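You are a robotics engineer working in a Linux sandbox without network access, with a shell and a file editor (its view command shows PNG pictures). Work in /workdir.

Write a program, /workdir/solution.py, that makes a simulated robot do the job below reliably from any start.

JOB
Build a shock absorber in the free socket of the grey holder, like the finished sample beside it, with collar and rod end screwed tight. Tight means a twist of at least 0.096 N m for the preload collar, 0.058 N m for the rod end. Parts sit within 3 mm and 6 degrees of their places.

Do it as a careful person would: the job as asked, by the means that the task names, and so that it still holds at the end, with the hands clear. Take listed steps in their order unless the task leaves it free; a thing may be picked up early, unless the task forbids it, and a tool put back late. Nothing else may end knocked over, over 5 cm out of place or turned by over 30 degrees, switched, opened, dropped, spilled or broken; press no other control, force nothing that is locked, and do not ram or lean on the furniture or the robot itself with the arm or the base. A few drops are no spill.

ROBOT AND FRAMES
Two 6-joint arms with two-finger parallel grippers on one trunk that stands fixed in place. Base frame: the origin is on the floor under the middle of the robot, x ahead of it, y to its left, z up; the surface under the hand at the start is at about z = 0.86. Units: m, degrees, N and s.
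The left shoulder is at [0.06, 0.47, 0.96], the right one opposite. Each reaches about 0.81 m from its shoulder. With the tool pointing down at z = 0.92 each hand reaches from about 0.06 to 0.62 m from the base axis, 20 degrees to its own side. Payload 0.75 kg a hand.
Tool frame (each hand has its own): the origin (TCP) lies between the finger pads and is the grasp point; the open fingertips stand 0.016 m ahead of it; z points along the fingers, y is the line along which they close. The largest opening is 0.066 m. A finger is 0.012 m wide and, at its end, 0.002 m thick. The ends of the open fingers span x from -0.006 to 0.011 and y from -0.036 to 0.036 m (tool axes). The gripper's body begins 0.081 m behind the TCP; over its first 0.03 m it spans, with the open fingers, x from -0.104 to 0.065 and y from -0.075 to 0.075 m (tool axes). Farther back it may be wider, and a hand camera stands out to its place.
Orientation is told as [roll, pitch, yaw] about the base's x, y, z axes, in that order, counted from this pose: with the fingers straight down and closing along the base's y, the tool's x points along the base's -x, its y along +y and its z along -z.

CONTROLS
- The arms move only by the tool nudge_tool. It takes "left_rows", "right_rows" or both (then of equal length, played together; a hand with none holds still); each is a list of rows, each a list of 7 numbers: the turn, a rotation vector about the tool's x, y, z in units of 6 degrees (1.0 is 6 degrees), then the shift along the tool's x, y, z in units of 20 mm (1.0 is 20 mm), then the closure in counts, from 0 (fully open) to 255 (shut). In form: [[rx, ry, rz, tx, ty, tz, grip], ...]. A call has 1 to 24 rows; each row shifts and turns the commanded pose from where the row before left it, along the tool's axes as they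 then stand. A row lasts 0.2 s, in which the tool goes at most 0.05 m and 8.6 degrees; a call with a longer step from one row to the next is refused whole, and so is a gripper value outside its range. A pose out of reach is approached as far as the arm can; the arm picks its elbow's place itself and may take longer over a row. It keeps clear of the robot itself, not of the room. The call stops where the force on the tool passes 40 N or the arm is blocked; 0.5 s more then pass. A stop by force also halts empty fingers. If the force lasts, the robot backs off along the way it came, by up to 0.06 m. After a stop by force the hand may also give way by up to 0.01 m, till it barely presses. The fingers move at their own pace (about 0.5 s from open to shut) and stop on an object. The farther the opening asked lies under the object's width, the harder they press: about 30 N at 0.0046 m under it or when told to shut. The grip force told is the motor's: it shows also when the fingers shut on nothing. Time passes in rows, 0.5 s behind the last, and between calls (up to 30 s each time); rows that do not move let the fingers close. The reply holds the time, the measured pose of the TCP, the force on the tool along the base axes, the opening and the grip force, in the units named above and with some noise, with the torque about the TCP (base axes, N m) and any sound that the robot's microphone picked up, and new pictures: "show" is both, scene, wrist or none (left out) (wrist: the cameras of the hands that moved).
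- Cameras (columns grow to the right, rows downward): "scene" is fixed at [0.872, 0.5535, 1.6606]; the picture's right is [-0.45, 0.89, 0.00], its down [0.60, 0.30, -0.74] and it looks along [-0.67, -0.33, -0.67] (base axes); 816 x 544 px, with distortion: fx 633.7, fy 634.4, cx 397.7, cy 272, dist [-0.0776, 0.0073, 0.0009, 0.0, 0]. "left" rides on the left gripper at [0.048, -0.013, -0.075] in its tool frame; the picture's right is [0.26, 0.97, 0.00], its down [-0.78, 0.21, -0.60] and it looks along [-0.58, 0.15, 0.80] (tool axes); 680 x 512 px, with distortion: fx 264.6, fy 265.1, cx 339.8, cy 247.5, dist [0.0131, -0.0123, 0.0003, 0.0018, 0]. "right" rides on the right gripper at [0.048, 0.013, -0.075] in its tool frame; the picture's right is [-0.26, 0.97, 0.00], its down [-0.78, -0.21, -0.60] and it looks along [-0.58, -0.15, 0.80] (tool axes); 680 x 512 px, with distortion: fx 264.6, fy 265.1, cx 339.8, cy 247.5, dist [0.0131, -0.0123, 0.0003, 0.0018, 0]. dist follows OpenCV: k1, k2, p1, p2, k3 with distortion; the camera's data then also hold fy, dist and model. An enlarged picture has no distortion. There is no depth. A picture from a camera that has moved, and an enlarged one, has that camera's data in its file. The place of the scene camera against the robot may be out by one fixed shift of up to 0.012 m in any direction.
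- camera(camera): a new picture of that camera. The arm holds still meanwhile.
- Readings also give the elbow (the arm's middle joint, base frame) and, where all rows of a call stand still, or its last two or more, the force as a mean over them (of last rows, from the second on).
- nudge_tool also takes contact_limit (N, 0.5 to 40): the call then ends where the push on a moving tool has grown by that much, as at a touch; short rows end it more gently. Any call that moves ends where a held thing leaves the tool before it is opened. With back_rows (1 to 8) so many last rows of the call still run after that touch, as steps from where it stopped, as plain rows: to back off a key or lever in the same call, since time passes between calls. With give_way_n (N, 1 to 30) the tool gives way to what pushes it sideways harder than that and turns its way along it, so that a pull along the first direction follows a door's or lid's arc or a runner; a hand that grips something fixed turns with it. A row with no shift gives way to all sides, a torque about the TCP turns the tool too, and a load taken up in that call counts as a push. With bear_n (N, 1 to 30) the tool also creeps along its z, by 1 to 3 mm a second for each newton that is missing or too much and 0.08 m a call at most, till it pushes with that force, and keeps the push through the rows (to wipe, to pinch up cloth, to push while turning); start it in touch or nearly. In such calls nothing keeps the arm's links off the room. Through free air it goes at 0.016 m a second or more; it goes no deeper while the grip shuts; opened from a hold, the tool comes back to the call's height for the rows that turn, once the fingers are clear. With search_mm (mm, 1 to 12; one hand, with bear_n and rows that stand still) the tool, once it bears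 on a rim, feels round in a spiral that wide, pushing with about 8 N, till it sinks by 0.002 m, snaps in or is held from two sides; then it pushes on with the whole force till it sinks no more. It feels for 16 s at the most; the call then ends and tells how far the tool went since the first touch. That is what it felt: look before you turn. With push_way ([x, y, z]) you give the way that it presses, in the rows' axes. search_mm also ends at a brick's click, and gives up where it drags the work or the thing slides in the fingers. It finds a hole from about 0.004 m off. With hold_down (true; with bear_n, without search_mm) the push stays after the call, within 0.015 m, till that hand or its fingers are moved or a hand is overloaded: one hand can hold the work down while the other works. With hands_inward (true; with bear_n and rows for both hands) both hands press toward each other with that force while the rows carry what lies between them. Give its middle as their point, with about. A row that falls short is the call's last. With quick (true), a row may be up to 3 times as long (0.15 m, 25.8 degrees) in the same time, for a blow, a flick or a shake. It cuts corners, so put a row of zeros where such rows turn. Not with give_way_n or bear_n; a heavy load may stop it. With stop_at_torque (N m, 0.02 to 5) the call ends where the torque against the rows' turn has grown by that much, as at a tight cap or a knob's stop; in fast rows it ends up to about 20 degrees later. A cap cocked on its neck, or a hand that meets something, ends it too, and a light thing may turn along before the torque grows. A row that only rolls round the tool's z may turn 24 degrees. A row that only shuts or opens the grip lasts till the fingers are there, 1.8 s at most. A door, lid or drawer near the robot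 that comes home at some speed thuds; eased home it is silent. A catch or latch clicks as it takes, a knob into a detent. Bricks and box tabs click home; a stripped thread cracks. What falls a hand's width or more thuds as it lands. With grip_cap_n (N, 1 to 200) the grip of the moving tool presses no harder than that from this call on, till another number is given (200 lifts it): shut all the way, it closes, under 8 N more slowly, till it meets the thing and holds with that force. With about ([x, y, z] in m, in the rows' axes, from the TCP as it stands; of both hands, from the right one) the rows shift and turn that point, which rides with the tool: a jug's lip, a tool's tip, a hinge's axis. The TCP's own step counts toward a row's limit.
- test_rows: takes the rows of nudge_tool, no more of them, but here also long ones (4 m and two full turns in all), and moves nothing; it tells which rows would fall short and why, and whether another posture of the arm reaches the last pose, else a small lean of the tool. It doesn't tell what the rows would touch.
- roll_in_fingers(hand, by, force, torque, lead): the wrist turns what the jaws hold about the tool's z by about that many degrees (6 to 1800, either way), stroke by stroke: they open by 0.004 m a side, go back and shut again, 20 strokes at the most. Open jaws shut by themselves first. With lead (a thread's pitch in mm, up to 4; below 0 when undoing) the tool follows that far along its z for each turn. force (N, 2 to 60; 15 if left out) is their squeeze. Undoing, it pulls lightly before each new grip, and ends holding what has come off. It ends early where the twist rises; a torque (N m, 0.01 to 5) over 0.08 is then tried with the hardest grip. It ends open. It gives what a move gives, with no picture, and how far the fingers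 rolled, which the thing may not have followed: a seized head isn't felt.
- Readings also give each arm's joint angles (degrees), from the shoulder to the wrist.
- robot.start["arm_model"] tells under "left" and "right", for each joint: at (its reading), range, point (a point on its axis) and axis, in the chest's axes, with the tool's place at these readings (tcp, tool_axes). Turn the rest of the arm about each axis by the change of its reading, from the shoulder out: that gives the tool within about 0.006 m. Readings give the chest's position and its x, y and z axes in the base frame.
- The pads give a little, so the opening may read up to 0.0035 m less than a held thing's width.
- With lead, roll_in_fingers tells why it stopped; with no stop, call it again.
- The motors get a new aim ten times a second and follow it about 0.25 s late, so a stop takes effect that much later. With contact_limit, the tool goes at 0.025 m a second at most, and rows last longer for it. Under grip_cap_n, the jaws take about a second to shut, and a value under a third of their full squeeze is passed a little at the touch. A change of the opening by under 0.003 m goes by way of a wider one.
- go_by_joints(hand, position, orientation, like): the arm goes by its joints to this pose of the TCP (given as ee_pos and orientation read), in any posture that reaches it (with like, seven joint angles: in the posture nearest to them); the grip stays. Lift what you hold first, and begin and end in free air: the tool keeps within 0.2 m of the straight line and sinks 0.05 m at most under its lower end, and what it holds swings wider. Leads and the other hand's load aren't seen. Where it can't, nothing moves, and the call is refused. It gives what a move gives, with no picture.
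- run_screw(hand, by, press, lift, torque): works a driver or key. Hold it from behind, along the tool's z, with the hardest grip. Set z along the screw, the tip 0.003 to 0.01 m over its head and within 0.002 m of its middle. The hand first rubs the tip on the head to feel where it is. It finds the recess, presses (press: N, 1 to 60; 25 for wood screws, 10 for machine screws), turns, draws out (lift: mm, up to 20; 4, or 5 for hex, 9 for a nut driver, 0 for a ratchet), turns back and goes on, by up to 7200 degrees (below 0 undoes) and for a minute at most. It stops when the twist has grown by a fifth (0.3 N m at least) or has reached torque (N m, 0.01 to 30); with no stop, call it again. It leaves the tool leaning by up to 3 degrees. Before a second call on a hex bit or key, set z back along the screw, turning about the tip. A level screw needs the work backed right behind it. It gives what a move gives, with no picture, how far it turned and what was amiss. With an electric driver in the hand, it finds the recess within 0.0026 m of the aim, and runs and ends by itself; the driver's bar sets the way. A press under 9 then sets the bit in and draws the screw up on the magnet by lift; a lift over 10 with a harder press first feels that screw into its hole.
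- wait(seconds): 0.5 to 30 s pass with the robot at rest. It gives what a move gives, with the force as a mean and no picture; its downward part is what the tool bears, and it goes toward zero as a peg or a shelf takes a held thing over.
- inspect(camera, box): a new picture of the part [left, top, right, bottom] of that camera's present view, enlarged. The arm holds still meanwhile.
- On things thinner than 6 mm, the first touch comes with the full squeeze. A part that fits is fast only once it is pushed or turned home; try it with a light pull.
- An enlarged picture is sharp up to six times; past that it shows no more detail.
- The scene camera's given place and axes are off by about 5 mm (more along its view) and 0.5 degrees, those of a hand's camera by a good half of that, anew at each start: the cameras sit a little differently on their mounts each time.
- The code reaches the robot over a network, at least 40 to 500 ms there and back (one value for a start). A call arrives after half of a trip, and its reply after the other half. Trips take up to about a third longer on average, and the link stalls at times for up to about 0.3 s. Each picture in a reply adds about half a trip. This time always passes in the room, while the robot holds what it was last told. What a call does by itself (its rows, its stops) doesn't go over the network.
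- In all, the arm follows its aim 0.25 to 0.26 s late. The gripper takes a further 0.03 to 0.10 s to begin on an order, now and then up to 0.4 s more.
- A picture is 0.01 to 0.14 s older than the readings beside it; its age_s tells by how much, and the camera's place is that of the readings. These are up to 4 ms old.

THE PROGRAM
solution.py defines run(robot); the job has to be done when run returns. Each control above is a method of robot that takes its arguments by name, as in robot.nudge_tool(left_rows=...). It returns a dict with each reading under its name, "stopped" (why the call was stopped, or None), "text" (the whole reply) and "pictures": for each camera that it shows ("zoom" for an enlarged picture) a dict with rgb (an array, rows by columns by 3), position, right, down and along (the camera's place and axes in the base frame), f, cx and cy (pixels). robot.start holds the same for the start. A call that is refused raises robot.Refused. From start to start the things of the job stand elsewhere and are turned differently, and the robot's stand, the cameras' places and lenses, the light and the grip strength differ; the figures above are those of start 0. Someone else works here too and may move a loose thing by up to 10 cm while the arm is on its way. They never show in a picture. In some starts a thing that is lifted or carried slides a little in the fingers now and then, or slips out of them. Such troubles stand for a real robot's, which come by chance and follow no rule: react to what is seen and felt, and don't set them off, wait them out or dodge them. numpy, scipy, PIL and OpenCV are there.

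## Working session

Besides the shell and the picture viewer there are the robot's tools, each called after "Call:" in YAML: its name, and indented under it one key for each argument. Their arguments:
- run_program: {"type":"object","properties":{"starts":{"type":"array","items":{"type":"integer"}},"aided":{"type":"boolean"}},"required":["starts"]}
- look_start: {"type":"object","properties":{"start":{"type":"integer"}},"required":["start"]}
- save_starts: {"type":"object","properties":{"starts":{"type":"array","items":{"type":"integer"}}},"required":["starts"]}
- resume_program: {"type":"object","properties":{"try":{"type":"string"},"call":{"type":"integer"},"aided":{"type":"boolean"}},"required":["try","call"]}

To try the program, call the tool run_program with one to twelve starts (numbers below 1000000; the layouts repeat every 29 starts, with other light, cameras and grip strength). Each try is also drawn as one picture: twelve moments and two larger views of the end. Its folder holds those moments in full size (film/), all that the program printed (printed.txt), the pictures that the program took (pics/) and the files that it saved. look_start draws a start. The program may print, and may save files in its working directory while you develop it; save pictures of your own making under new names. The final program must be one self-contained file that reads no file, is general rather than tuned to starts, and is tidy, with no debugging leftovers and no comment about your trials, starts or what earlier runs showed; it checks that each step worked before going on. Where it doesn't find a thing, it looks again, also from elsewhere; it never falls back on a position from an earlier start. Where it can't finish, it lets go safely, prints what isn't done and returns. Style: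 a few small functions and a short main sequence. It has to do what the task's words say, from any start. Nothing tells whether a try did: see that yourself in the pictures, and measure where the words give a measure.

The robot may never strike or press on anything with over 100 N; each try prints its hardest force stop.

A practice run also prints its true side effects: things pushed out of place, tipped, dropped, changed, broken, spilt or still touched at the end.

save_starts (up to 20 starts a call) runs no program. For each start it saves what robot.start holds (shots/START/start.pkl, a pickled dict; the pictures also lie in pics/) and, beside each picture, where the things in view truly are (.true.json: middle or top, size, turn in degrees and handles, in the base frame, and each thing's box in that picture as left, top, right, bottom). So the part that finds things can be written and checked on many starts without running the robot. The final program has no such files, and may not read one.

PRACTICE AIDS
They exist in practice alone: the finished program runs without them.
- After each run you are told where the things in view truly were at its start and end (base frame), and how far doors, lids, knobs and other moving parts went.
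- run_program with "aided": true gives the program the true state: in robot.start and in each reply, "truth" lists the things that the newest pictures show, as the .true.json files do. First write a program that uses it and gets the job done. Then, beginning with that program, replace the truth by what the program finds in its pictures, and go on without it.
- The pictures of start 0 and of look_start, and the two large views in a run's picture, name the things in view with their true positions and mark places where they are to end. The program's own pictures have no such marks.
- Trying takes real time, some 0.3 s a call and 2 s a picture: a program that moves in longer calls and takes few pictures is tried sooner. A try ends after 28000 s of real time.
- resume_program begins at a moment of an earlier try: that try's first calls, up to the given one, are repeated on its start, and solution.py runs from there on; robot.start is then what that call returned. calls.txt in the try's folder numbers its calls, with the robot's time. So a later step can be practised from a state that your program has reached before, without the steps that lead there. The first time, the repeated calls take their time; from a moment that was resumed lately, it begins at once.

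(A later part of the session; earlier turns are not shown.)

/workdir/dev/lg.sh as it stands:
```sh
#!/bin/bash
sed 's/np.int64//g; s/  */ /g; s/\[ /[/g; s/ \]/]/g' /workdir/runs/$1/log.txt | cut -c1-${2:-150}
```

Call:
run_program:
  starts: [89,109]

```text
start 89: the program ran to its end; ended at 874 s after 550 calls; force stops 0; side effects: none; picture: runs/024_start89/film.png
truly, at the start (base frame, m): shock body middle [0.425, 0.158, 0.925], turned -90.0 degrees; bump stop middle [0.41, 0.092, 0.866], turned 112.0 degrees; shock spring middle [0.481, -0.128, 0.892], turned 171.0 degrees; spring cup middle [0.373, 0.238, 0.867], turned -94.0 degrees; preload collar middle [0.366, -0.058, 0.865], turned 80.0 degrees; rod end middle [0.504, -0.08, 0.873], turned 16.0 degrees; finished shock absorber middle [0.475, -0.002, 0.936], turned -90.0 degrees; oil bottle cap middle [0.568, -0.018, 0.954], turned -65.0 degrees; pinion gear middle [0.547, 0.039, 0.865], turned -40.0 degrees; pinion gear middle [0.563, 0.078, 0.865], turned -90.0 degrees; shock oil bottle middle [0.568, -0.018, 0.909], turned -65.0 degrees; oil bottle cap middle [0.585, -0.082, 0.954], turned -112.0 degrees; pinion gear middle [0.586, 0.028, 0.865], turned 10.0 degrees; shock stand middle [0.58, 0.21, 0.877], turned -90.0 degrees; shock oil bottle middle [0.585, -0.082, 0.909], turned -112.0 degrees; shock absorber middle [0.568, 0.313, 0.867], turned 0.0 degrees
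truly, at the end (base frame, m): shock body middle [0.475, 0.07, 0.927], turned -90.0 degrees; bump stop middle [0.475, 0.07, 0.952], turned 51.0 degrees; shock spring middle [0.475, 0.07, 0.936], turned -159.0 degrees; spring cup middle [0.475, 0.07, 0.971], turned -120.0 degrees; preload collar middle [0.475, 0.07, 0.899], turned 106.0 degrees; rod end middle [0.568, 0.02, 0.868], turned -141.0 degrees; body clip middle [0.355, 0.6, 0.947], turned -43.0 degrees; left rear wheel middle [0.345, 0.651, 0.91], turned to -0.0 degrees (shut 0.0, open 360.0); run-in motor switch middle [0.54, 0.468, 0.935], slid to 0.0 (shut 0.0, open 0.008); speed dial middle [0.56, 0.449, 0.938], turned to 0.0 degrees (shut 0.0, open 180.0); run-in motor middle [0.527, 0.486, 0.897], turned -43.0 degrees; car battery middle [0.483, 0.672, 0.902], turned -43.0 degrees; shock absorber middle [0.568, 0.313, 0.867], turned 0.0 degrees
truly, parts that move: left rear wheel turns from 0 (shut) to 360 (open) degrees: -0 at the start, -0 to -0 on the way, -0 at the end; run-in motor switch slides from 0 (shut) to 8 (open) mm: 0 at the start, 0 to 0 on the way, 0 at the end; speed dial turns from 0 (shut) to 180 (open) degrees: 0 at the start, 0 to 0 on the way, 0 at the end
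trouble: the rod end does not go on
trouble: the right hand has no clear way
trouble: the rod end is not where it was seen
trouble: there is no room to take the rod end
trouble: there is no room to take the rod end
trouble: there is no room to take the rod end
trouble: there is no room to take the rod end
trouble: there is no room to take the rod end
trouble: there is no room to take the rod end
Not done: rod end; there is no room to take the rod end.

start 109: the program ran to its end; ended at 1120 s after 750 calls; force stops 0; side effects: none; picture: runs/024_start109/film.png
truly, at the start (base frame, m): shock body middle [0.475, -0.042, 0.925], turned -90.0 degrees; bump stop middle [0.389, 0.083, 0.866], turned 141.0 degrees; shock spring middle [0.429, -0.118, 0.892], turned -42.0 degrees; spring cup middle [0.379, -0.14, 0.867], turned -179.0 degrees; preload collar middle [0.382, -0.056, 0.865], turned 155.0 degrees; rod end middle [0.471, -0.163, 0.873], turned -31.0 degrees; finished shock absorber middle [0.525, -0.202, 0.936], turned -90.0 degrees; oil bottle cap middle [0.618, -0.218, 0.954], turned -65.0 degrees; oil bottle cap middle [0.635, -0.282, 0.954], turned -112.0 degrees; shock oil bottle middle [0.618, -0.218, 0.909], turned -65.0 degrees; pinion gear middle [0.597, -0.161, 0.865], turned -40.0 degrees; shock oil bottle middle [0.635, -0.282, 0.909], turned -112.0 degrees; body clip middle [0.458, 0.355, 0.946], turned -43.0 degrees; felt dauber middle [0.602, -0.403, 0.895], turned -90.0 degrees; body clip middle [0.462, 0.357, 0.958], turned -43.0 degrees; pinion gear middle [0.613, -0.122, 0.865], turned -90.0 degrees
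truly, at the end (base frame, m): shock body middle [0.525, -0.13, 0.927], turned -92.0 degrees; bump stop middle [0.525, -0.13, 0.952], turned 116.0 degrees; shock spring middle [0.526, -0.13, 0.935], turned -95.0 degrees; spring cup middle [0.525, -0.13, 0.971], turned 140.0 degrees; preload collar middle [0.525, -0.13, 0.899], turned 62.0 degrees; rod end middle [0.525, -0.13, 0.991], turned -71.0 degrees; body clip middle [0.405, 0.4, 0.947], turned -43.0 degrees; left rear wheel middle [0.395, 0.451, 0.91], turned to -0.0 degrees (shut 0.0, open 360.0); body clip middle [0.462, 0.357, 0.958], turned -43.0 degrees; body clip middle [0.458, 0.355, 0.946], turned -43.0 degrees; spur gear middle [0.511, 0.412, 0.925], turned to -0.0 degrees (shut 0.0, open 360.0); right rear wheel middle [0.505, 0.35, 0.91], turned to -0.0 degrees (shut 0.0, open 360.0); car battery middle [0.533, 0.472, 0.902], turned -43.0 degrees; car lead middle [0.55, 0.552, 0.937]; car lead middle [0.56, 0.553, 0.936]; finished shock absorber middle [0.525, -0.202, 0.936], turned -90.0 degrees
truly, parts that move: left rear wheel turns from 0 (shut) to 360 (open) degrees: -0 at the start, -0 to -0 on the way, -0 at the end; spur gear turns from 0 (shut) to 360 (open) degrees: -0 at the start, -0 to -0 on the way, -0 at the end; right rear wheel turns from 0 (shut) to 360 (open) degrees: -0 at the start, -0 to -0 on the way, -0 at the end; motor spindle turns from 0 (shut) to 360 (open) degrees: 0.1 at the start, 0.1 to 0.1 on the way, 0.1 at the end; run-in motor switch slides from 0 (shut) to 8 (open) mm: 0 at the start, 0 to 0 on the way, 0 at the end; speed dial turns from 0 (shut) to 180 (open) degrees: 0 at the start, 0 to 0 on the way, 0 at the end
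trouble: the preload collar is not where it was seen
The shock absorber is built, with collar and rod end tight.
```

```bash
cd /workdir && ls && ls runs | tail -5 && wc -l src/*.py && dev/lg.sh 024_start89 170 | tail -120
```

```text
dev
pics
runs
shots
solution.py
src
start0
view
023_start80
023_start82
023_start85
024_start109
024_start89
  136 src/a_geo.py
  121 src/b_see.py
   60 src/c_things.py
  243 src/d_arm.py
   77 src/e_plan.py
  409 src/f_job.py
 1046 total
== saved before_end at call 436 real 1218 cpu 36
plan_way --- rod end right lean 50 take 10 put 25 margin 13 ()
route 17 rows least room 9 ends 9 63
route 18 rows least room 19 ends 65 19
travel err [-1.7 -1.6 -0.8] r n=439 t=715 corner [10.8 -155. 37.7] F [-3.3, -4.2, 1.6] open 65.6 q [54 28 93 -65 36 88]
 fit107 find ROD_END 0.75 off [0.7 -0.8 1.3 -0.1 0.1 -1.9] at [28.8 -151.2 1.3]
 fit108 find ROD_END 0.71 off [-0.2 -0.3 0.2 -0.1 -0.1 -0.4] at [28.5 -151.1 1.5]
sink True err [0.2 0.2 0.3] r n=445 t=722 corner [29.2 -150.9 5.3] F [-1.7, -2.6, 1.7] open 30.6 q [53 34 91 -73 33 94]
settle err [0.2 0.2 0.3]
 fit109 check ROD_END 0.63 off [0.2 -0.1 0.3 -0.4 0.6 1.3] at [29.2 -150.3 37.8]
check held [13.1 -0.2 16.8 90.9 -99.4 -43.2] open 12.2
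route 11 rows least room 21 ends 17 37
travel err [2.4 -2.2 2.4] r n=449 t=731 corner [-48.3 -28.1 153.2] F [-2.0, -8.1, -1.1] open 12.2 q [65 29 69 -45 46 59]
 fit110 check ROD_END 0.60 off [-0.6 1. 0.2 0.4 -0.5 -1.2] at [-49. -27.8 150.]
check held [12.3 0.5 17.4 92.3 -99.2 -43.9] open 12.2
 fit111 sight HOLDER 0.67 off [-0.1 -0.1 -0. 0. 0.3 0.1] at [-0.1 -0.1 -0.]
learn right offsets [-0. -0.2 -0. 2.7 -0.1 0.7] origin [467.9 78.1 858.3 0.1 0.1 1.]
 fit112 check ROD_END 0.56 off [0.9 -0.9 -0.2 -0. 0.4 1.3] at [0.9 -0.4 137.4]
check held [13. -0.5 16.9 91.1 -99.8 -42.9] open 12.2
 fit113 find_axis BUILD 0.47 off [-1.4 0.6 0.4 0.9 1.3 0.3] at [-1.4 0.6 0.4]
sink True err [-1.1 0.8 -1.7] r n=456 t=739 corner [1.3 0.4 130.8] F [1.1, 0.4, 2.4] open 12.2 q [61 42 50 -40 49 50]
settle err [0.4 -0.2 0.9]
sink False err [1.4 1. 3.3] r n=466 t=752 corner [3.6 0.5 129.5] F [2.6, 4.1, 8.5] open 12.3 q [61 42 50 -40 48 51]
 fit114 check ROD_END 0.37 off [0.6 -1.6 1.6 -2.6 -0.3 4.6] at [1.3 -1.5 127.6]
 fit115 check ROD_END 0.47 off [0.2 0.8 -0.9 -1.7 2.6 -1.3] at [-0.7 -2.3 126.5]
check held [15.1 -0.8 13.6 93. -73.6 -62.3] open 12.3
 fit116 check ROD_END 0.51 off [-0.6 0.2 1.8 1.7 -0.9 -1.2] at [1.3 -0.5 140.5]
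 fit117 check ROD_END 0.48 off [-0.8 -0.2 1.7 2.9 -0.3 -1.5] at [0.9 -0.4 140.5]
check held [13.3 -0.4 13.3 95. -74.6 -63.] open 12.3
 fit118 find_axis BUILD 0.48 off [-0.1 0.5 -0. 0.2 0. 1.2] at [-1.6 1.1 0.4]
sink True err [-0.5 0.1 -0.3] r n=475 t=761 corner [4. 0.7 131.5] F [-0.8, -1.8, 1.4] open 12.3 q [64 38 69 -83 37 90]
settle err [-0.4 0. 2.2]
sink False err [0.7 0.1 4.6] r n=478 t=765 corner [5. 0.7 130.1] F [-0.6, -1.6, 6.0] open 12.3 q [64 39 69 -84 37 92]
 fit119 check ROD_END 0.62 off [-0.3 0.9 -0.6 0.5 -1.2 -3.2] at [2.6 -0.5 126.8]
check held [13.5 -0. 14.3 85.2 -83.5 -56.7] open 12.3
 fit120 check ROD_END 0.52 off [-0.2 -0. -0.2 -1.5 -0.3 0.3] at [2.4 -2.8 138.]
 fit121 check ROD_END 0.57 off [-0.3 -0.1 -0.6 3.9 0.3 -0.5] at [0.9 -3.3 137.8]
check held [14.4 0.3 13. 84.3 -81.4 -58.1] open 12.3
 fit122 find_axis BUILD 0.45 off [0.3 0.1 -0.3 0. -0.1 1.] at [-1.3 1.2 0.1]
sink True err [-0.4 -0.7 -0.7] r n=486 t=773 corner [5.1 -0.3 131.6] F [-2.0, -3.0, 1.7] open 12.3 q [63 37 70 -79 34 87]
settle err [-0.2 -0.3 2.3]
sink False err [1.1 0.2 2.3] r n=494 t=783 corner [6.5 0.6 128.4] F [1.2, 0.6, 7.0] open 12.3 q [62 38 70 -82 33 91]
 fit123 check ROD_END 0.41 off [0.5 1. 1.9 -1.5 -1. 1.1] at [3.6 -1. 126.6]
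 fit124 check ROD_END 0.59 off [0.3 2.7 1.1 0.9 0.2 1.7] at [2.5 -1.4 126.]
check held [13.3 -0.1 12.4 75.3 -74.2 -63.1] open 12.3
 fit125 check ROD_END 0.65 off [0.1 -0. 0.1 -1.3 -0.4 2.8] at [-0.3 0.3 138.4]
check held [13.2 -0.1 12.3 72. -75. -62.1] open 12.3
 fit126 find_axis BUILD 0.47 off [-0. 0. 0.1 -0.1 0.1 1.4] at [-1.3 1.3 0.2]
sink True err [-1. -0.9 -0.6] r n=501 t=790 corner [4.2 -0.1 131.4] F [-1.5, -4.0, 1.7] open 12.3 q [64 38 77 -111 38 119]
settle err [-0.2 0.2 2.6]
sink False err [0.8 0.2 3.6] r n=514 t=806 corner [5.9 1. 129.3] F [-1.0, -2.7, 6.0] open 12.3 q [64 39 76 -112 39 122]
 fit127 check ROD_END 0.65 off [0.1 0.6 0.4 0.1 0. 0.9] at [2.9 -0.5 126.5]
check held [12.8 -0.2 12.9 71.4 -75.5 -61.4] open 12.3
!! TROUBLE in set_in : the rod end does not go on
!! TROUBLE in route : the right hand has no clear way
route 15 rows least room -21 ends -21 73
travel err [1.6 -3.8 -0.4] r n=517 t=813 corner [-271.1 -246.8 291.] F [0.7, 1.1, -3.3] open 66.0 q [80 -12 87 -29 94 65]
 fit128 sight HOLDER 0.66 off [0.6 0.9 -0.9 0.1 -0.3 0.2] at [0.6 0.9 -0.9]
learn right offsets [-0. -0.1 -0.1 2.7 -0.1 0.7] origin [468.4 78.8 857.7 0.1 -0.1 1.1]
likely_places rod end [[87, -273], [151, -279], [-28, 14], [-35, -93]]
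 fit129 survey ROD_END 0.20 off [2.5 -6.4 0. 0. 0. 3.5] at [-32.6 -99.5 0.]
 fit130 survey ROD_END 0.61 off [-19.1 15.2 0.5 0. -0. 0.1] at [-32.1 338.8 0.5]
plan_way --- rod end left lean 25 take -10 put -45 margin 18 ()
route 12 rows least room 58 ends 73 63
route 12 rows least room 27 ends 64 27
travel err [1.2 0.1 1.3] l n=524 t=824 corner [-47.6 341.9 39.8] F [0.4, 0.4, 3.1] open 66.0 q [9 -3 126 1 32 -2]
 fit131 find ROD_END 0.24 off [2.5 -0.5 -1.2 0. 0. 3.2] at [-32.6 336.3 -1.2]
 fit132 find ROD_END 0.26 off [6.4 -12.6 -3.4 0. 0. 14.8] at [-45.9 335.9 -3.4]
!! TROUBLE in find : the rod end is not where it was seen
route 13 rows least room 27 ends 27 63
route 12 rows least room 60 ends 64 73
travel err [-1. -0.5 -2.8] r n=529 t=833 corner [-273.4 -243.6 290.7] F [-0.9, -3.9, -2.4] open 66.0 q [80 -11 87 -29 94 65]
 fit133 sight HOLDER 0.62 off [0.5 -0.4 -0.1 -0. 0. -0.] at [0.5 -0.4 -0.1]
learn right offsets [-0. -0.1 -0.1 2.7 -0. 0.7] origin [468.7 78.4 857.7 0.1 -0.1 1.1]
likely_places rod end [[121, -276], [-35, -93], [-28, 12], [146, -139]]
 fit134 survey ROD_END 0.29 off [3.1 -6.9 -0.2 0. -0. -1.9] at [-32.3 -99.7 -0.2]
 fit135 survey ROD_END 0.00 off [0. 0. 0. 0. 0. -0.] at [-60.3 320.3 0.]
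 fit136 survey ROD_END 0.00 off [0. 0. 0. 0. 0. -0.] at [-60.3 320.3 0.]
route 12 rows least room 59 ends 73 63
route 12 rows least room 60 ends 64 73
travel err [-1. 0.4 -1.6] l n=537 t=845 corner [-280.6 99.7 291.2] F [-0.7, 3.7, -3.0] open 66.0 q [80 -12 86 -26 95 67]
 fit137 sight HOLDER 0.62 off [0.5 -1.2 0.1 -0. 0.4 -0.3] at [0.5 -1.2 0.1]
learn left offsets [0. 0.3 0.1 -0. -0.4 -0.9] origin [476.5 67.2 854.6 -0.2 0.9 -0.5]
likely_places rod end [[-117, 329], [-31, -85], [58, 331], [131, 331]]
 fit138 survey ROD_END 0.16 off [-0.8 1.9 -0. 0. -0. 0.8] at [-118.6 330.1 -0.]
 fit139 survey ROD_END 0.37 off [-10.9 27.1 0.8 -0. 0. 4.1] at [76.3 353.7 0.8]
 fit140 survey ROD_END 0.24 off [-6.4 3.2 -0. -0. -0. -4.1] at [-28.5 28.9 -0.]
route 12 rows least room 59 ends 73 63
route 16 rows least room 65 ends 65 71
travel err [1.3 -0.7 1.3] r n=545 t=857 corner [-144.5 -406.1 274.4] F [-0.1, 0.3, 3.0] open 66.0 q [11 -26 105 24 78 -50]
 fit141 sight HOLDER 0.66 off [0.3 1.4 0.9 -0.2 0. -0.2] at [0.3 1.4 0.9]
learn right offsets [-0. -0.1 -0.2 2.6 -0. 0.6] origin [468.9 79.1 857.9 -0.2 -0.1 0.9]
likely_places rod end [[167, -77], [-26, -4], [99, -253], [82, -266]]
 fit142 survey ROD_END 0.48 off [-3.2 17.9 0.2 -0. 0. 4.2] at [-24.3 -79.1 0.2]
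plan_way --- rod end left lean 40 take -5 put -45 margin -5 ()
plan_way --- rod end right lean 40 take 35 put 40 margin -5 (array([-110, -60, 0]),)
plan_way --- rod end left lean 30 take -55 put -45 margin 26 ()
!! TROUBLE in bring : there is no room to take the rod end
plan_way --- rod end left lean 40 take -5 put -45 margin -5 ()
plan_way --- rod end right lean 40 take 35 put 40 margin -5 (array([-110, -60, 0]),)
plan_way --- rod end left lean 30 take -55 put -45 margin 26 ()
!! TROUBLE in bring : there is no room to take the rod end
plan_way --- rod end left lean 40 take -5 put -45 margin -5 ()
plan_way --- rod end right lean 40 take 35 put 40 margin -5 (array([-110, -60, 0]),)
plan_way --- rod end left lean 30 take -55 put -45 margin 26 ()
!! TROUBLE in bring : there is no room to take the rod end
plan_way --- rod end left lean 40 take -5 put -45 margin -5 ()
plan_way --- rod end right lean 40 take 35 put 40 margin -5 (array([-110, -60, 0]),)
plan_way --- rod end left lean 30 take -55 put -45 margin 26 ()
!! TROUBLE in bring : there is no room to take the rod end
plan_way --- rod end left lean 40 take -5 put -45 margin -5 ()
plan_way --- rod end right lean 40 take 35 put 40 margin -5 (array([-110, -60, 0]),)
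plan_way --- rod end left lean 30 take -55 put -45 margin 26 ()
!! TROUBLE in bring : there is no room to take the rod end
plan_way --- rod end left lean 40 take -5 put -45 margin -5 ()
plan_way --- rod end right lean 40 take 35 put 40 margin -5 (array([-110, -60, 0]),)
plan_way --- rod end left lean 30 take -55 put -45 margin 26 ()
!! TROUBLE in bring : there is no room to take the rod end
route 16 rows least room 63 ends 71 63
== end real 1566 cpu 59
```

```bash
cd /workdir && cat src/a_geo.py src/b_see.py src/c_things.py
```

```text
"""Builds a shock absorber in the free socket of the holder.

Lengths are in mm and angles in degrees. The work frame has its origin on the bench under the free
socket, z up, and the sample on its -y side.
"""
from collections import namedtuple
from itertools import product

import cv2
import numpy as np
from numpy.linalg import inv, norm
from scipy.optimize import least_squares
from scipy.spatial import ConvexHull
from scipy.spatial.transform import Rotation


class Trouble(Exception):
    """A step did not work."""


# ---------------------------------------------------------------- poses and shapes

UP = np.array([0, 0, 1.0])


def pose(shift=(0, 0, 0), turn=(0, 0, 0)):
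    T = np.eye(4)
    T[:3, :3], T[:3, 3] = cv2.Rodrigues(np.radians(np.asarray(turn, float)))[0], shift
    return T


def twist(T):
    return np.r_[T[:3, 3], Rotation.from_matrix(T[:3, :3]).as_rotvec(degrees=True)]


def screw(x):
    return pose(x[:3], x[3:])


def up(height, yaw=0):
    return pose((0, 0, height), (0, 0, yaw))


def apply(T, points):
    return np.asarray(points) @ T[:3, :3].T + T[:3, 3]


def unit(v):
    return v / (norm(v, axis=-1, keepdims=True) + 1e-12)


# A shape is a list of convex pieces. Each row of `edges` is a point on an edge, the edge's direction
# and the normals of the two faces that meet there; `planes` bound the volume that hides other edges.
Piece = namedtuple("Piece", "edges planes")


def stroke(a, b, left=(0, 0, 0), right=(0, 0, 0), spacing=1.5):
    a, b = np.asarray(a, float), np.asarray(b, float)
    count = int(np.clip(round(norm(b - a) / spacing), 1, 24))
    return [[a + (b - a) * (i + 0.5) / count, unit(b - a), left, right] for i in range(count)]


def solid(corners, show="bst"):
    """The convex hull of the corners, showing the edges at its bottom, sides and top as asked."""
    hull, edges = ConvexHull(corners), []
    low, high = corners[:, 2].min(), corners[:, 2].max()
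    for i, j in np.ndindex(hull.neighbors.shape):
        left, right = hull.equations[[i, hull.neighbors[i, j]], :3]
        a, b = corners[np.delete(hull.simplices[i], j)]
        kind = "b" if a[2] == b[2] == low else "t" if a[2] == b[2] == high else "s"
        if i < hull.neighbors[i, j] and left @ right < 0.9999 and kind in show:
            edges += stroke(a, b, left, right)
    return [Piece(np.reshape(edges, (-1, 4, 3)), np.unique(hull.equations.round(5), axis=0))]


def ring(radius, z, sides=40):
    t = np.linspace(0, 2 * np.pi, sides, endpoint=False)
    return np.c_[radius * np.cos(t), radius * np.sin(t), np.full(sides, z)]


def lathe(profile, show="bst", sides=40):
    return solid(np.concatenate([ring(radius, z, sides) for radius, z in profile]), show)


def drum(radius, low, high, show="bst", bevel=0, sides=40):
    profile = [(radius - bevel, low), (radius, low + bevel), (radius, high - bevel), (radius - bevel, high)]
    return lathe(sorted(set(profile)), show, sides)


def block(x, y, low, high, show="bst"):
    return solid(np.array([(i, j, k) for i in (-x, x) for j in (-y, y) for k in (low, high)], float), show)


def line(points, closed=False):
    ends = np.roll(points, -1, 0) if closed else points[1:]
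    return [Piece(np.array([e for a, b in zip(points, ends) for e in stroke(a, b)]), np.zeros((0, 4)))]


def circle(radius, z, sides=20):
    return line(ring(radius, z, sides), True)


def wire(path, radius, sides=18):
    edges = []
    for a, b in zip(path, path[1:]):
        along = unit(b - a)
        across = unit(np.cross(along, UP))
        out = ring(1, 0, 2 * sides) @ [across, np.cross(along, across), along]
        edges += [[(a + b) / 2 + radius * out[k - 1], along, out[k - 2], out[k]] for k in range(0, 2 * sides, 2)]
    return [Piece(np.array(edges), np.zeros((0, 4)))]


def moved(shape, T):
    back = inv(T)
    return [Piece(p.edges @ T[:3, :3].T + np.outer([1, 0, 0, 0], T[:3, 3]), p.planes @ back) for p in shape]


def hidden(points, eye, shape):
    """Which of the points a piece of the shape hides from the eye."""
    result = np.zeros(len(points), bool)
    for planes in (p.planes for p in shape if len(p.planes)):
        near, far = points @ planes[:, :3].T + planes[:, 3] + 0.15, planes @ np.r_[eye, 1] + 0.15
        cross = near / (near - far + 1e-12)
        enter = np.where(near > far, cross, 0).max(1, initial=0)
        leave = np.where(near <= far, cross, 1).min(1, initial=1)
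        result |= enter < leave
    return result


def outline(shape, eye, screens=()):
    """Points and directions of the shape's creases and silhouettes that the eye sees."""
    points, along, left, right = np.concatenate([p.edges for p in shape]).transpose(1, 0, 2)
    a, b = ((eye - points) * left).sum(1) >= 0, ((eye - points) * right).sum(1) >= 0
    keep = (a != b) | (a & ((left * right).sum(1) < 0.93))
    keep[keep] = ~hidden(points[keep], eye, [*shape, *screens])
    return points[keep], along[keep]


# ---------------------------------------------------------------- pictures

GRID = 2.5
TINTS = np.array([[0.1, 0.1, 0.1], [1, -1, 0], [0, 1, -1]])  # log RGB to brightness, redness and yellowness


def camera_pose(picture):
    axes = Rotation.from_matrix(np.column_stack([picture[k] for k in ("right", "down", "along")]))
    return pose(1000 * np.asarray(picture["position"]), axes.as_rotvec(degrees=True))


class View:
    """An enlarged picture, its camera's pose in the work frame, and what blocks its sight."""

    def __init__(self, picture, camera, screens=()):
        self.rgb = cv2.GaussianBlur(picture["rgb"].astype(np.float32), (0, 0), 0.8)
        self.f, self.centre = picture["f"], np.array([picture["cx"], picture["cy"]])
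        self.camera, self.screens = camera, list(screens)

    def pixels(self, points):
        seen = apply(inv(self.camera), points)
        return self.centre + self.f * seen[..., :2] / np.maximum(seen[..., 2:], 1)

    def covers(self, uv, margin=4):
        return ((uv > margin) & (uv < np.array(self.rgb.shape[1::-1]) - 1 - margin)).all(-1)

    def edges(self, shape, T):
        """The shape's edges at pose T: pixels, normals, and how a twist of T moves them along these."""
        eye = inv(T) @ self.camera
        points, along = outline(shape, eye[:3, 3], moved(self.screens, inv(T)))
        uv = self.pixels(apply(T, points))
        normal = unit(self.pixels(apply(T, points + 0.01 * along)) - uv)[:, ::-1] * [1, -1]
        depth = apply(inv(eye), points)[:, 2:]
        pull = np.c_[self.f * normal, ((self.centre - uv) * normal).sum(1)] / depth @ eye[:3, :3].T
        keep = self.covers(uv)
        return uv[keep], normal[keep], np.c_[pull, np.radians(np.cross(points, pull))][keep]

    def offsets(self, uv, normal, reach):
        """How far along each normal the picture's nearest clear edge lies, and how clear it is."""
        steps = np.arange(-int(2 * reach) - 3, int(2 * reach) + 4) / 2
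        probe = uv[:, None] + normal[:, None] * steps[:, None]
        sideways = normal[:, None, ::-1] * [1, -1]
        profile = np.mean([cv2.remap(self.rgb, (probe + k * sideways).astype(np.float32), None, cv2.INTER_CUBIC,
                                     borderMode=cv2.BORDER_REPLICATE) for k in (-3, -1.5, 0, 1.5, 3)], 0)
        slope, steps = norm(profile[:, 2:] - profile[:, :-2], axis=2), steps[2:-2]
        a, b, c = slope[:, :-2], slope[:, 1:-1], slope[:, 2:]
        merit = np.where((b >= a) & (b > c) & (b > 2.5), np.sqrt(b) * np.exp(-(steps / reach) ** 2), 0)
        best = np.arange(len(uv)), merit.argmax(1)
        a, b, c = a[best], b[best], c[best]
        return steps[best[1]] + (a - c) / 4 / np.minimum(a - 2 * b + c, -1e-6), (merit[best] > 0) * np.minimum(b / 12, 1)

    def edge_maps(self, shrink):
        """For twelve directions, how much each pixel of the shrunk picture looks like an edge across it."""
        small = cv2.resize(16 * np.sqrt(self.rgb), None, fx=1 / shrink, fy=1 / shrink, interpolation=cv2.INTER_AREA)
        gx, gy = (cv2.Sobel(cv2.GaussianBlur(small, (0, 0), 0.7), -1, *d) / 8 for d in ((1, 0), (0, 1)))
        slopes = np.array([norm(gx * np.cos(a) + gy * np.sin(a), axis=2) for a in np.arange(12) * np.pi / 12])
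        clear = np.maximum(slopes - 1.5 * np.roll(slopes, 6, 0), 0).astype(np.float32)
        return np.array([cv2.GaussianBlur(m / (m + 4), (0, 0), 1) for m in clear])


Fit = namedtuple("Fit", "pose score doubt")


def scan(view, shape, guesses, radius, shrink=2):
    """The best of the guessed poses, and where it fits when shifted across the view by up to radius."""
    depth = apply(inv(view.camera), guesses[0][:3, 3])[2]
    reach, best = int(np.clip(radius * view.f / depth / shrink, 1, 150)), (-1, guesses[0], guesses[0])
    maps = np.pad(view.edge_maps(shrink), ((0, 0), (reach, reach), (reach, reach)))
    for T in guesses:
        uv, normal, pull = view.edges(shape, T)
        if len(uv) < 12:
            continue
        ways = np.round(np.arctan2(normal[:, 1], normal[:, 0]) * 12 / np.pi).astype(int) % 12
        votes = sum(maps[k, v:v + 2 * reach + 1, u:u + 2 * reach + 1]
                    for k, (u, v) in zip(ways, (uv / shrink).astype(int))) / (len(uv) + 10)
        if votes.max() > best[0]:
            shift = shrink * (np.array(np.unravel_index(votes.argmax(), votes.shape))[::-1] - reach)
            best = votes.max(), T, T @ pose(np.linalg.lstsq(pull[:, :3], normal @ shift, rcond=0.01)[0])
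    return best[1:]


def fit(view, shape, expected, start, spread, reach=8):
    """Lays the shape's edges onto those in the view; spread tells how far from `expected` it may be."""
    T, stiffness = start, np.diag(1 / np.asarray(spread, float))
    for reach in np.geomspace(reach, 1.5, 7):
        uv, normal, pull = view.edges(shape, T)
        if len(uv) < 12:
            return Fit(expected, 0, np.diag(spread) ** 2)
        offset, clear = view.offsets(uv, normal, reach)
        step, drift = np.zeros(6), twist(inv(expected) @ T)
        for softness in (1, 0.5, 0.25, 0.25):
            weight = clear / np.hypot(1, (pull @ step - offset) / (softness * reach)) / np.sqrt(reach)
            system = np.r_[pull * weight[:, None], stiffness]
            step = np.linalg.lstsq(system, np.r_[offset * weight, -stiffness @ drift], rcond=None)[0]
        T = T @ screw(step)
    return Fit(T, np.mean(np.minimum(2 * clear, 1) * (abs(pull @ step - offset) < 0.8)), inv(system.T @ system))


def likely_places(view, part, bench):
    """The points of the bench's grid where the view shows a patch of the part's colour and size, best first."""
    def layer(image, z):
        return cv2.remap(image.astype(np.float32), view.pixels(bench + [0, 0, z]).astype(np.float32), None, cv2.INTER_LINEAR)

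    def in_sight(points):
        return view.covers(view.pixels(points)) & ~hidden(points, view.camera[:3, 3], view.screens)

    tint, probes = np.log(view.rgb + 12) @ TINTS.T, bench[::6, ::6].reshape(-1, 3)
    u, v = view.pixels(probes[in_sight(probes)]).astype(int).T
    tint -= np.median(tint[v, u], 0)
    share = tint @ part.tint / norm(part.tint) ** 2
    stray = norm(tint - share[..., None] * part.tint, axis=2) / (0.35 * norm(part.tint) * np.maximum(share, 0.5))
    alike = np.clip(share, 0, 1) * np.exp(-0.5 * (stray ** 2 + np.maximum(share - 1.5, 0) ** 2))
    bare = np.exp(-(norm(tint, axis=2) / 0.15) ** 2)
    layers = np.mean([layer(np.dstack([alike, bare]), z) for z in np.linspace(*part.band, 5)], 0)
    near, far = (cv2.GaussianBlur(layers, (0, 0), size / GRID) for size in (0.3 * part.width, 0.5 * part.width + 12))
    votes = (near[..., 0] - 1.3 * far[..., 0]) * far[..., 1] ** 0.7
    peaks = (votes == cv2.dilate(votes, np.ones((11, 11)))) & (votes > 0.04)
    places = bench[peaks][np.argsort(-votes[peaks])]
    return places[in_sight(places + [0, 0, np.mean(part.band)])]


# ---------------------------------------------------------------- the things of the job

def fingers(opening):
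    """Both fingers in the tool frame: their volume, and the edges that show well."""
    shape = []
    for side in (1, -1):
        def at(x, y, back):
            return np.array([x, side * (opening / 2 - 0.1 + y), 15.8 - back])
        front, rear, notch = at(-1.3, 0, 0), at(9.5, 0, 0), at(2.8, 1.45, 18.1)
        shape += line([at(-11.1, 2.4, 30), front, rear, at(14.8, 2.4, 30)])
        shape += line([at(0, 2.4, 30), notch, at(5.5, 2.4, 30)])
        corners = [at(x, y, back) for back, xs, ys in ((0, (-1.3, 9.5), (0.2, 1.5)), (60, (-21, 20), (5, 26)))
                   for x in xs for y in ys]
        shape += solid(np.array(corners), "")
        shape += solid(np.array([at(x, y, back) for x, back in ((18, 50), (35, 62), (35, 80), (0, 80))
                                 for y in (4, 28)]), "")
    return shape


def eye():
    profile = ((4.85, 8.7), (6.76, 18.74), (5.06, 23.9), (0, 26))
    shape = solid(np.unique([(x, side * y, z) for x in (-3.54, 3.54) for side in (1, -1) for y, z in profile], axis=0), "st")
    return shape + [p for x in (-3.88, 3.88) for r in (1.57, 3.52) for p in moved(circle(r, 0, 16), pose((x, 0, 18.95), (0, 90, 0)))]


def spring():
    coil = np.tile(ring(11.85, 0, 12), (8, 1))[:85] + np.outer(np.linspace(3, 62, 85), [0, 0, 1])
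    ends = [drum(12.7, z, z + 2)[0]._replace(planes=np.zeros((0, 4))) for z in (0, 63)]
    return wire(coil, 1.04) + ends + circle(10.45, 2, 40) + circle(10.45, 65, 40)


SAMPLE_AT = pose((0, -72, 0))
BODY = (drum(12.4, 18, 34.2, sides=6) + drum(9.9, 34.2, 48.7, "st") + drum(9.57, 48.7, 78, "st")
        + lathe([(9.57, 78), (7.48, 80.5)], "t") + drum(7.48, 80.5, 85, "st") + drum(2, 85, 118, "s") + drum(2, 118, 126.2, "t"))
COLLAR = drum(15, 0, 9) + circle(10.2, 9, 40)
STOP = drum(7, 0, 12, bevel=0.3) + circle(3.4, 12)
SPRING = spring()
CUP = drum(9, 0, 4, "") + drum(13.5, 4, 10, bevel=0.3) + drum(7, 9.7, 14, "st", 0.3) + circle(2.4, 14)
ROD_END = drum(6.5, 0, 9, bevel=0.3) + eye()
SOCKET = drum(17, 4.6, 30, sides=6)
HOLDER = (moved(block(30.36, 64.73, -1.1, 4.6, "bt"), pose((0, -36, 0))) + SOCKET + circle(14.4, 30, 6)
          + [p for x in (-25.26, 25.26) for y in (-95.25, 23.25) for p in moved(circle(2.3, 4.6, 12), pose((x, y, 0)))]
          + moved(SOCKET + drum(15, 34.8, 43.9) + drum(9.57, 43.9, 78, "s") + drum(9, 43.9, 109, "")
                  + moved(CUP, up(104.7)) + moved(ROD_END, up(119.2)), SAMPLE_AT))

# Heights count from a part's own origin: `foot` is its lowest point, `hold` where the fingertips go, and
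# `band` where it has its `tint` against the bench. `yaws` are the turns at which it looks different.
# `meet`, `rest` and `seat` are the origin's heights over the bench where it first meets the build, where
# it comes to rest by its weight, and where it ends. `torque` (N m) is what it is screwed to.
Part = namedtuple("Part", "name shape tint band yaws width foot height hold squeeze meet rest seat torque")
PARTS = [
    Part("shock body", BODY, (-0.3, 0.17, 0.37), (52, 76), range(-30, 30, 10), 19, 7, 126, 55, 15, 12, 0, 0, 0),
    Part("preload collar", COLLAR, (-0.22, 0.66, 0.46), (3, 9), [0], 30, 0, 9, 3, 10, 80.5, 38.2, 34.2, 0.15),
    Part("bump stop", STOP, (-0.27, 0.95, -0.15), (3, 10), [0], 14, 0, 12, 4, 10, 126.2, 86, 86, 0),
    Part("shock spring", SPRING, (-0.09, 0.02, 0.45), (8, 58), range(-180, 180, 30), 25, 0, 65, 45, 10, 80.5, 43.2, 43.2, 0),
    Part("spring cup", CUP, (-0.3, -0.13, -0.27), (6, 12), [0], 27, 0, 14, 4, 10, 126.2, 104.2, 104.2, 0),
    Part("rod end", ROD_END, (-0.02, -0.08, -0.2), (5, 23), range(-90, 90, 15), 13, 0, 26, 3.5, 12, 126.2, 123.4, 119.2, 0.11)]
SAMPLE_SPRING = PARTS[3]._replace(tint=(-0.23, 0.07, 0.6), band=(50, 100))
```

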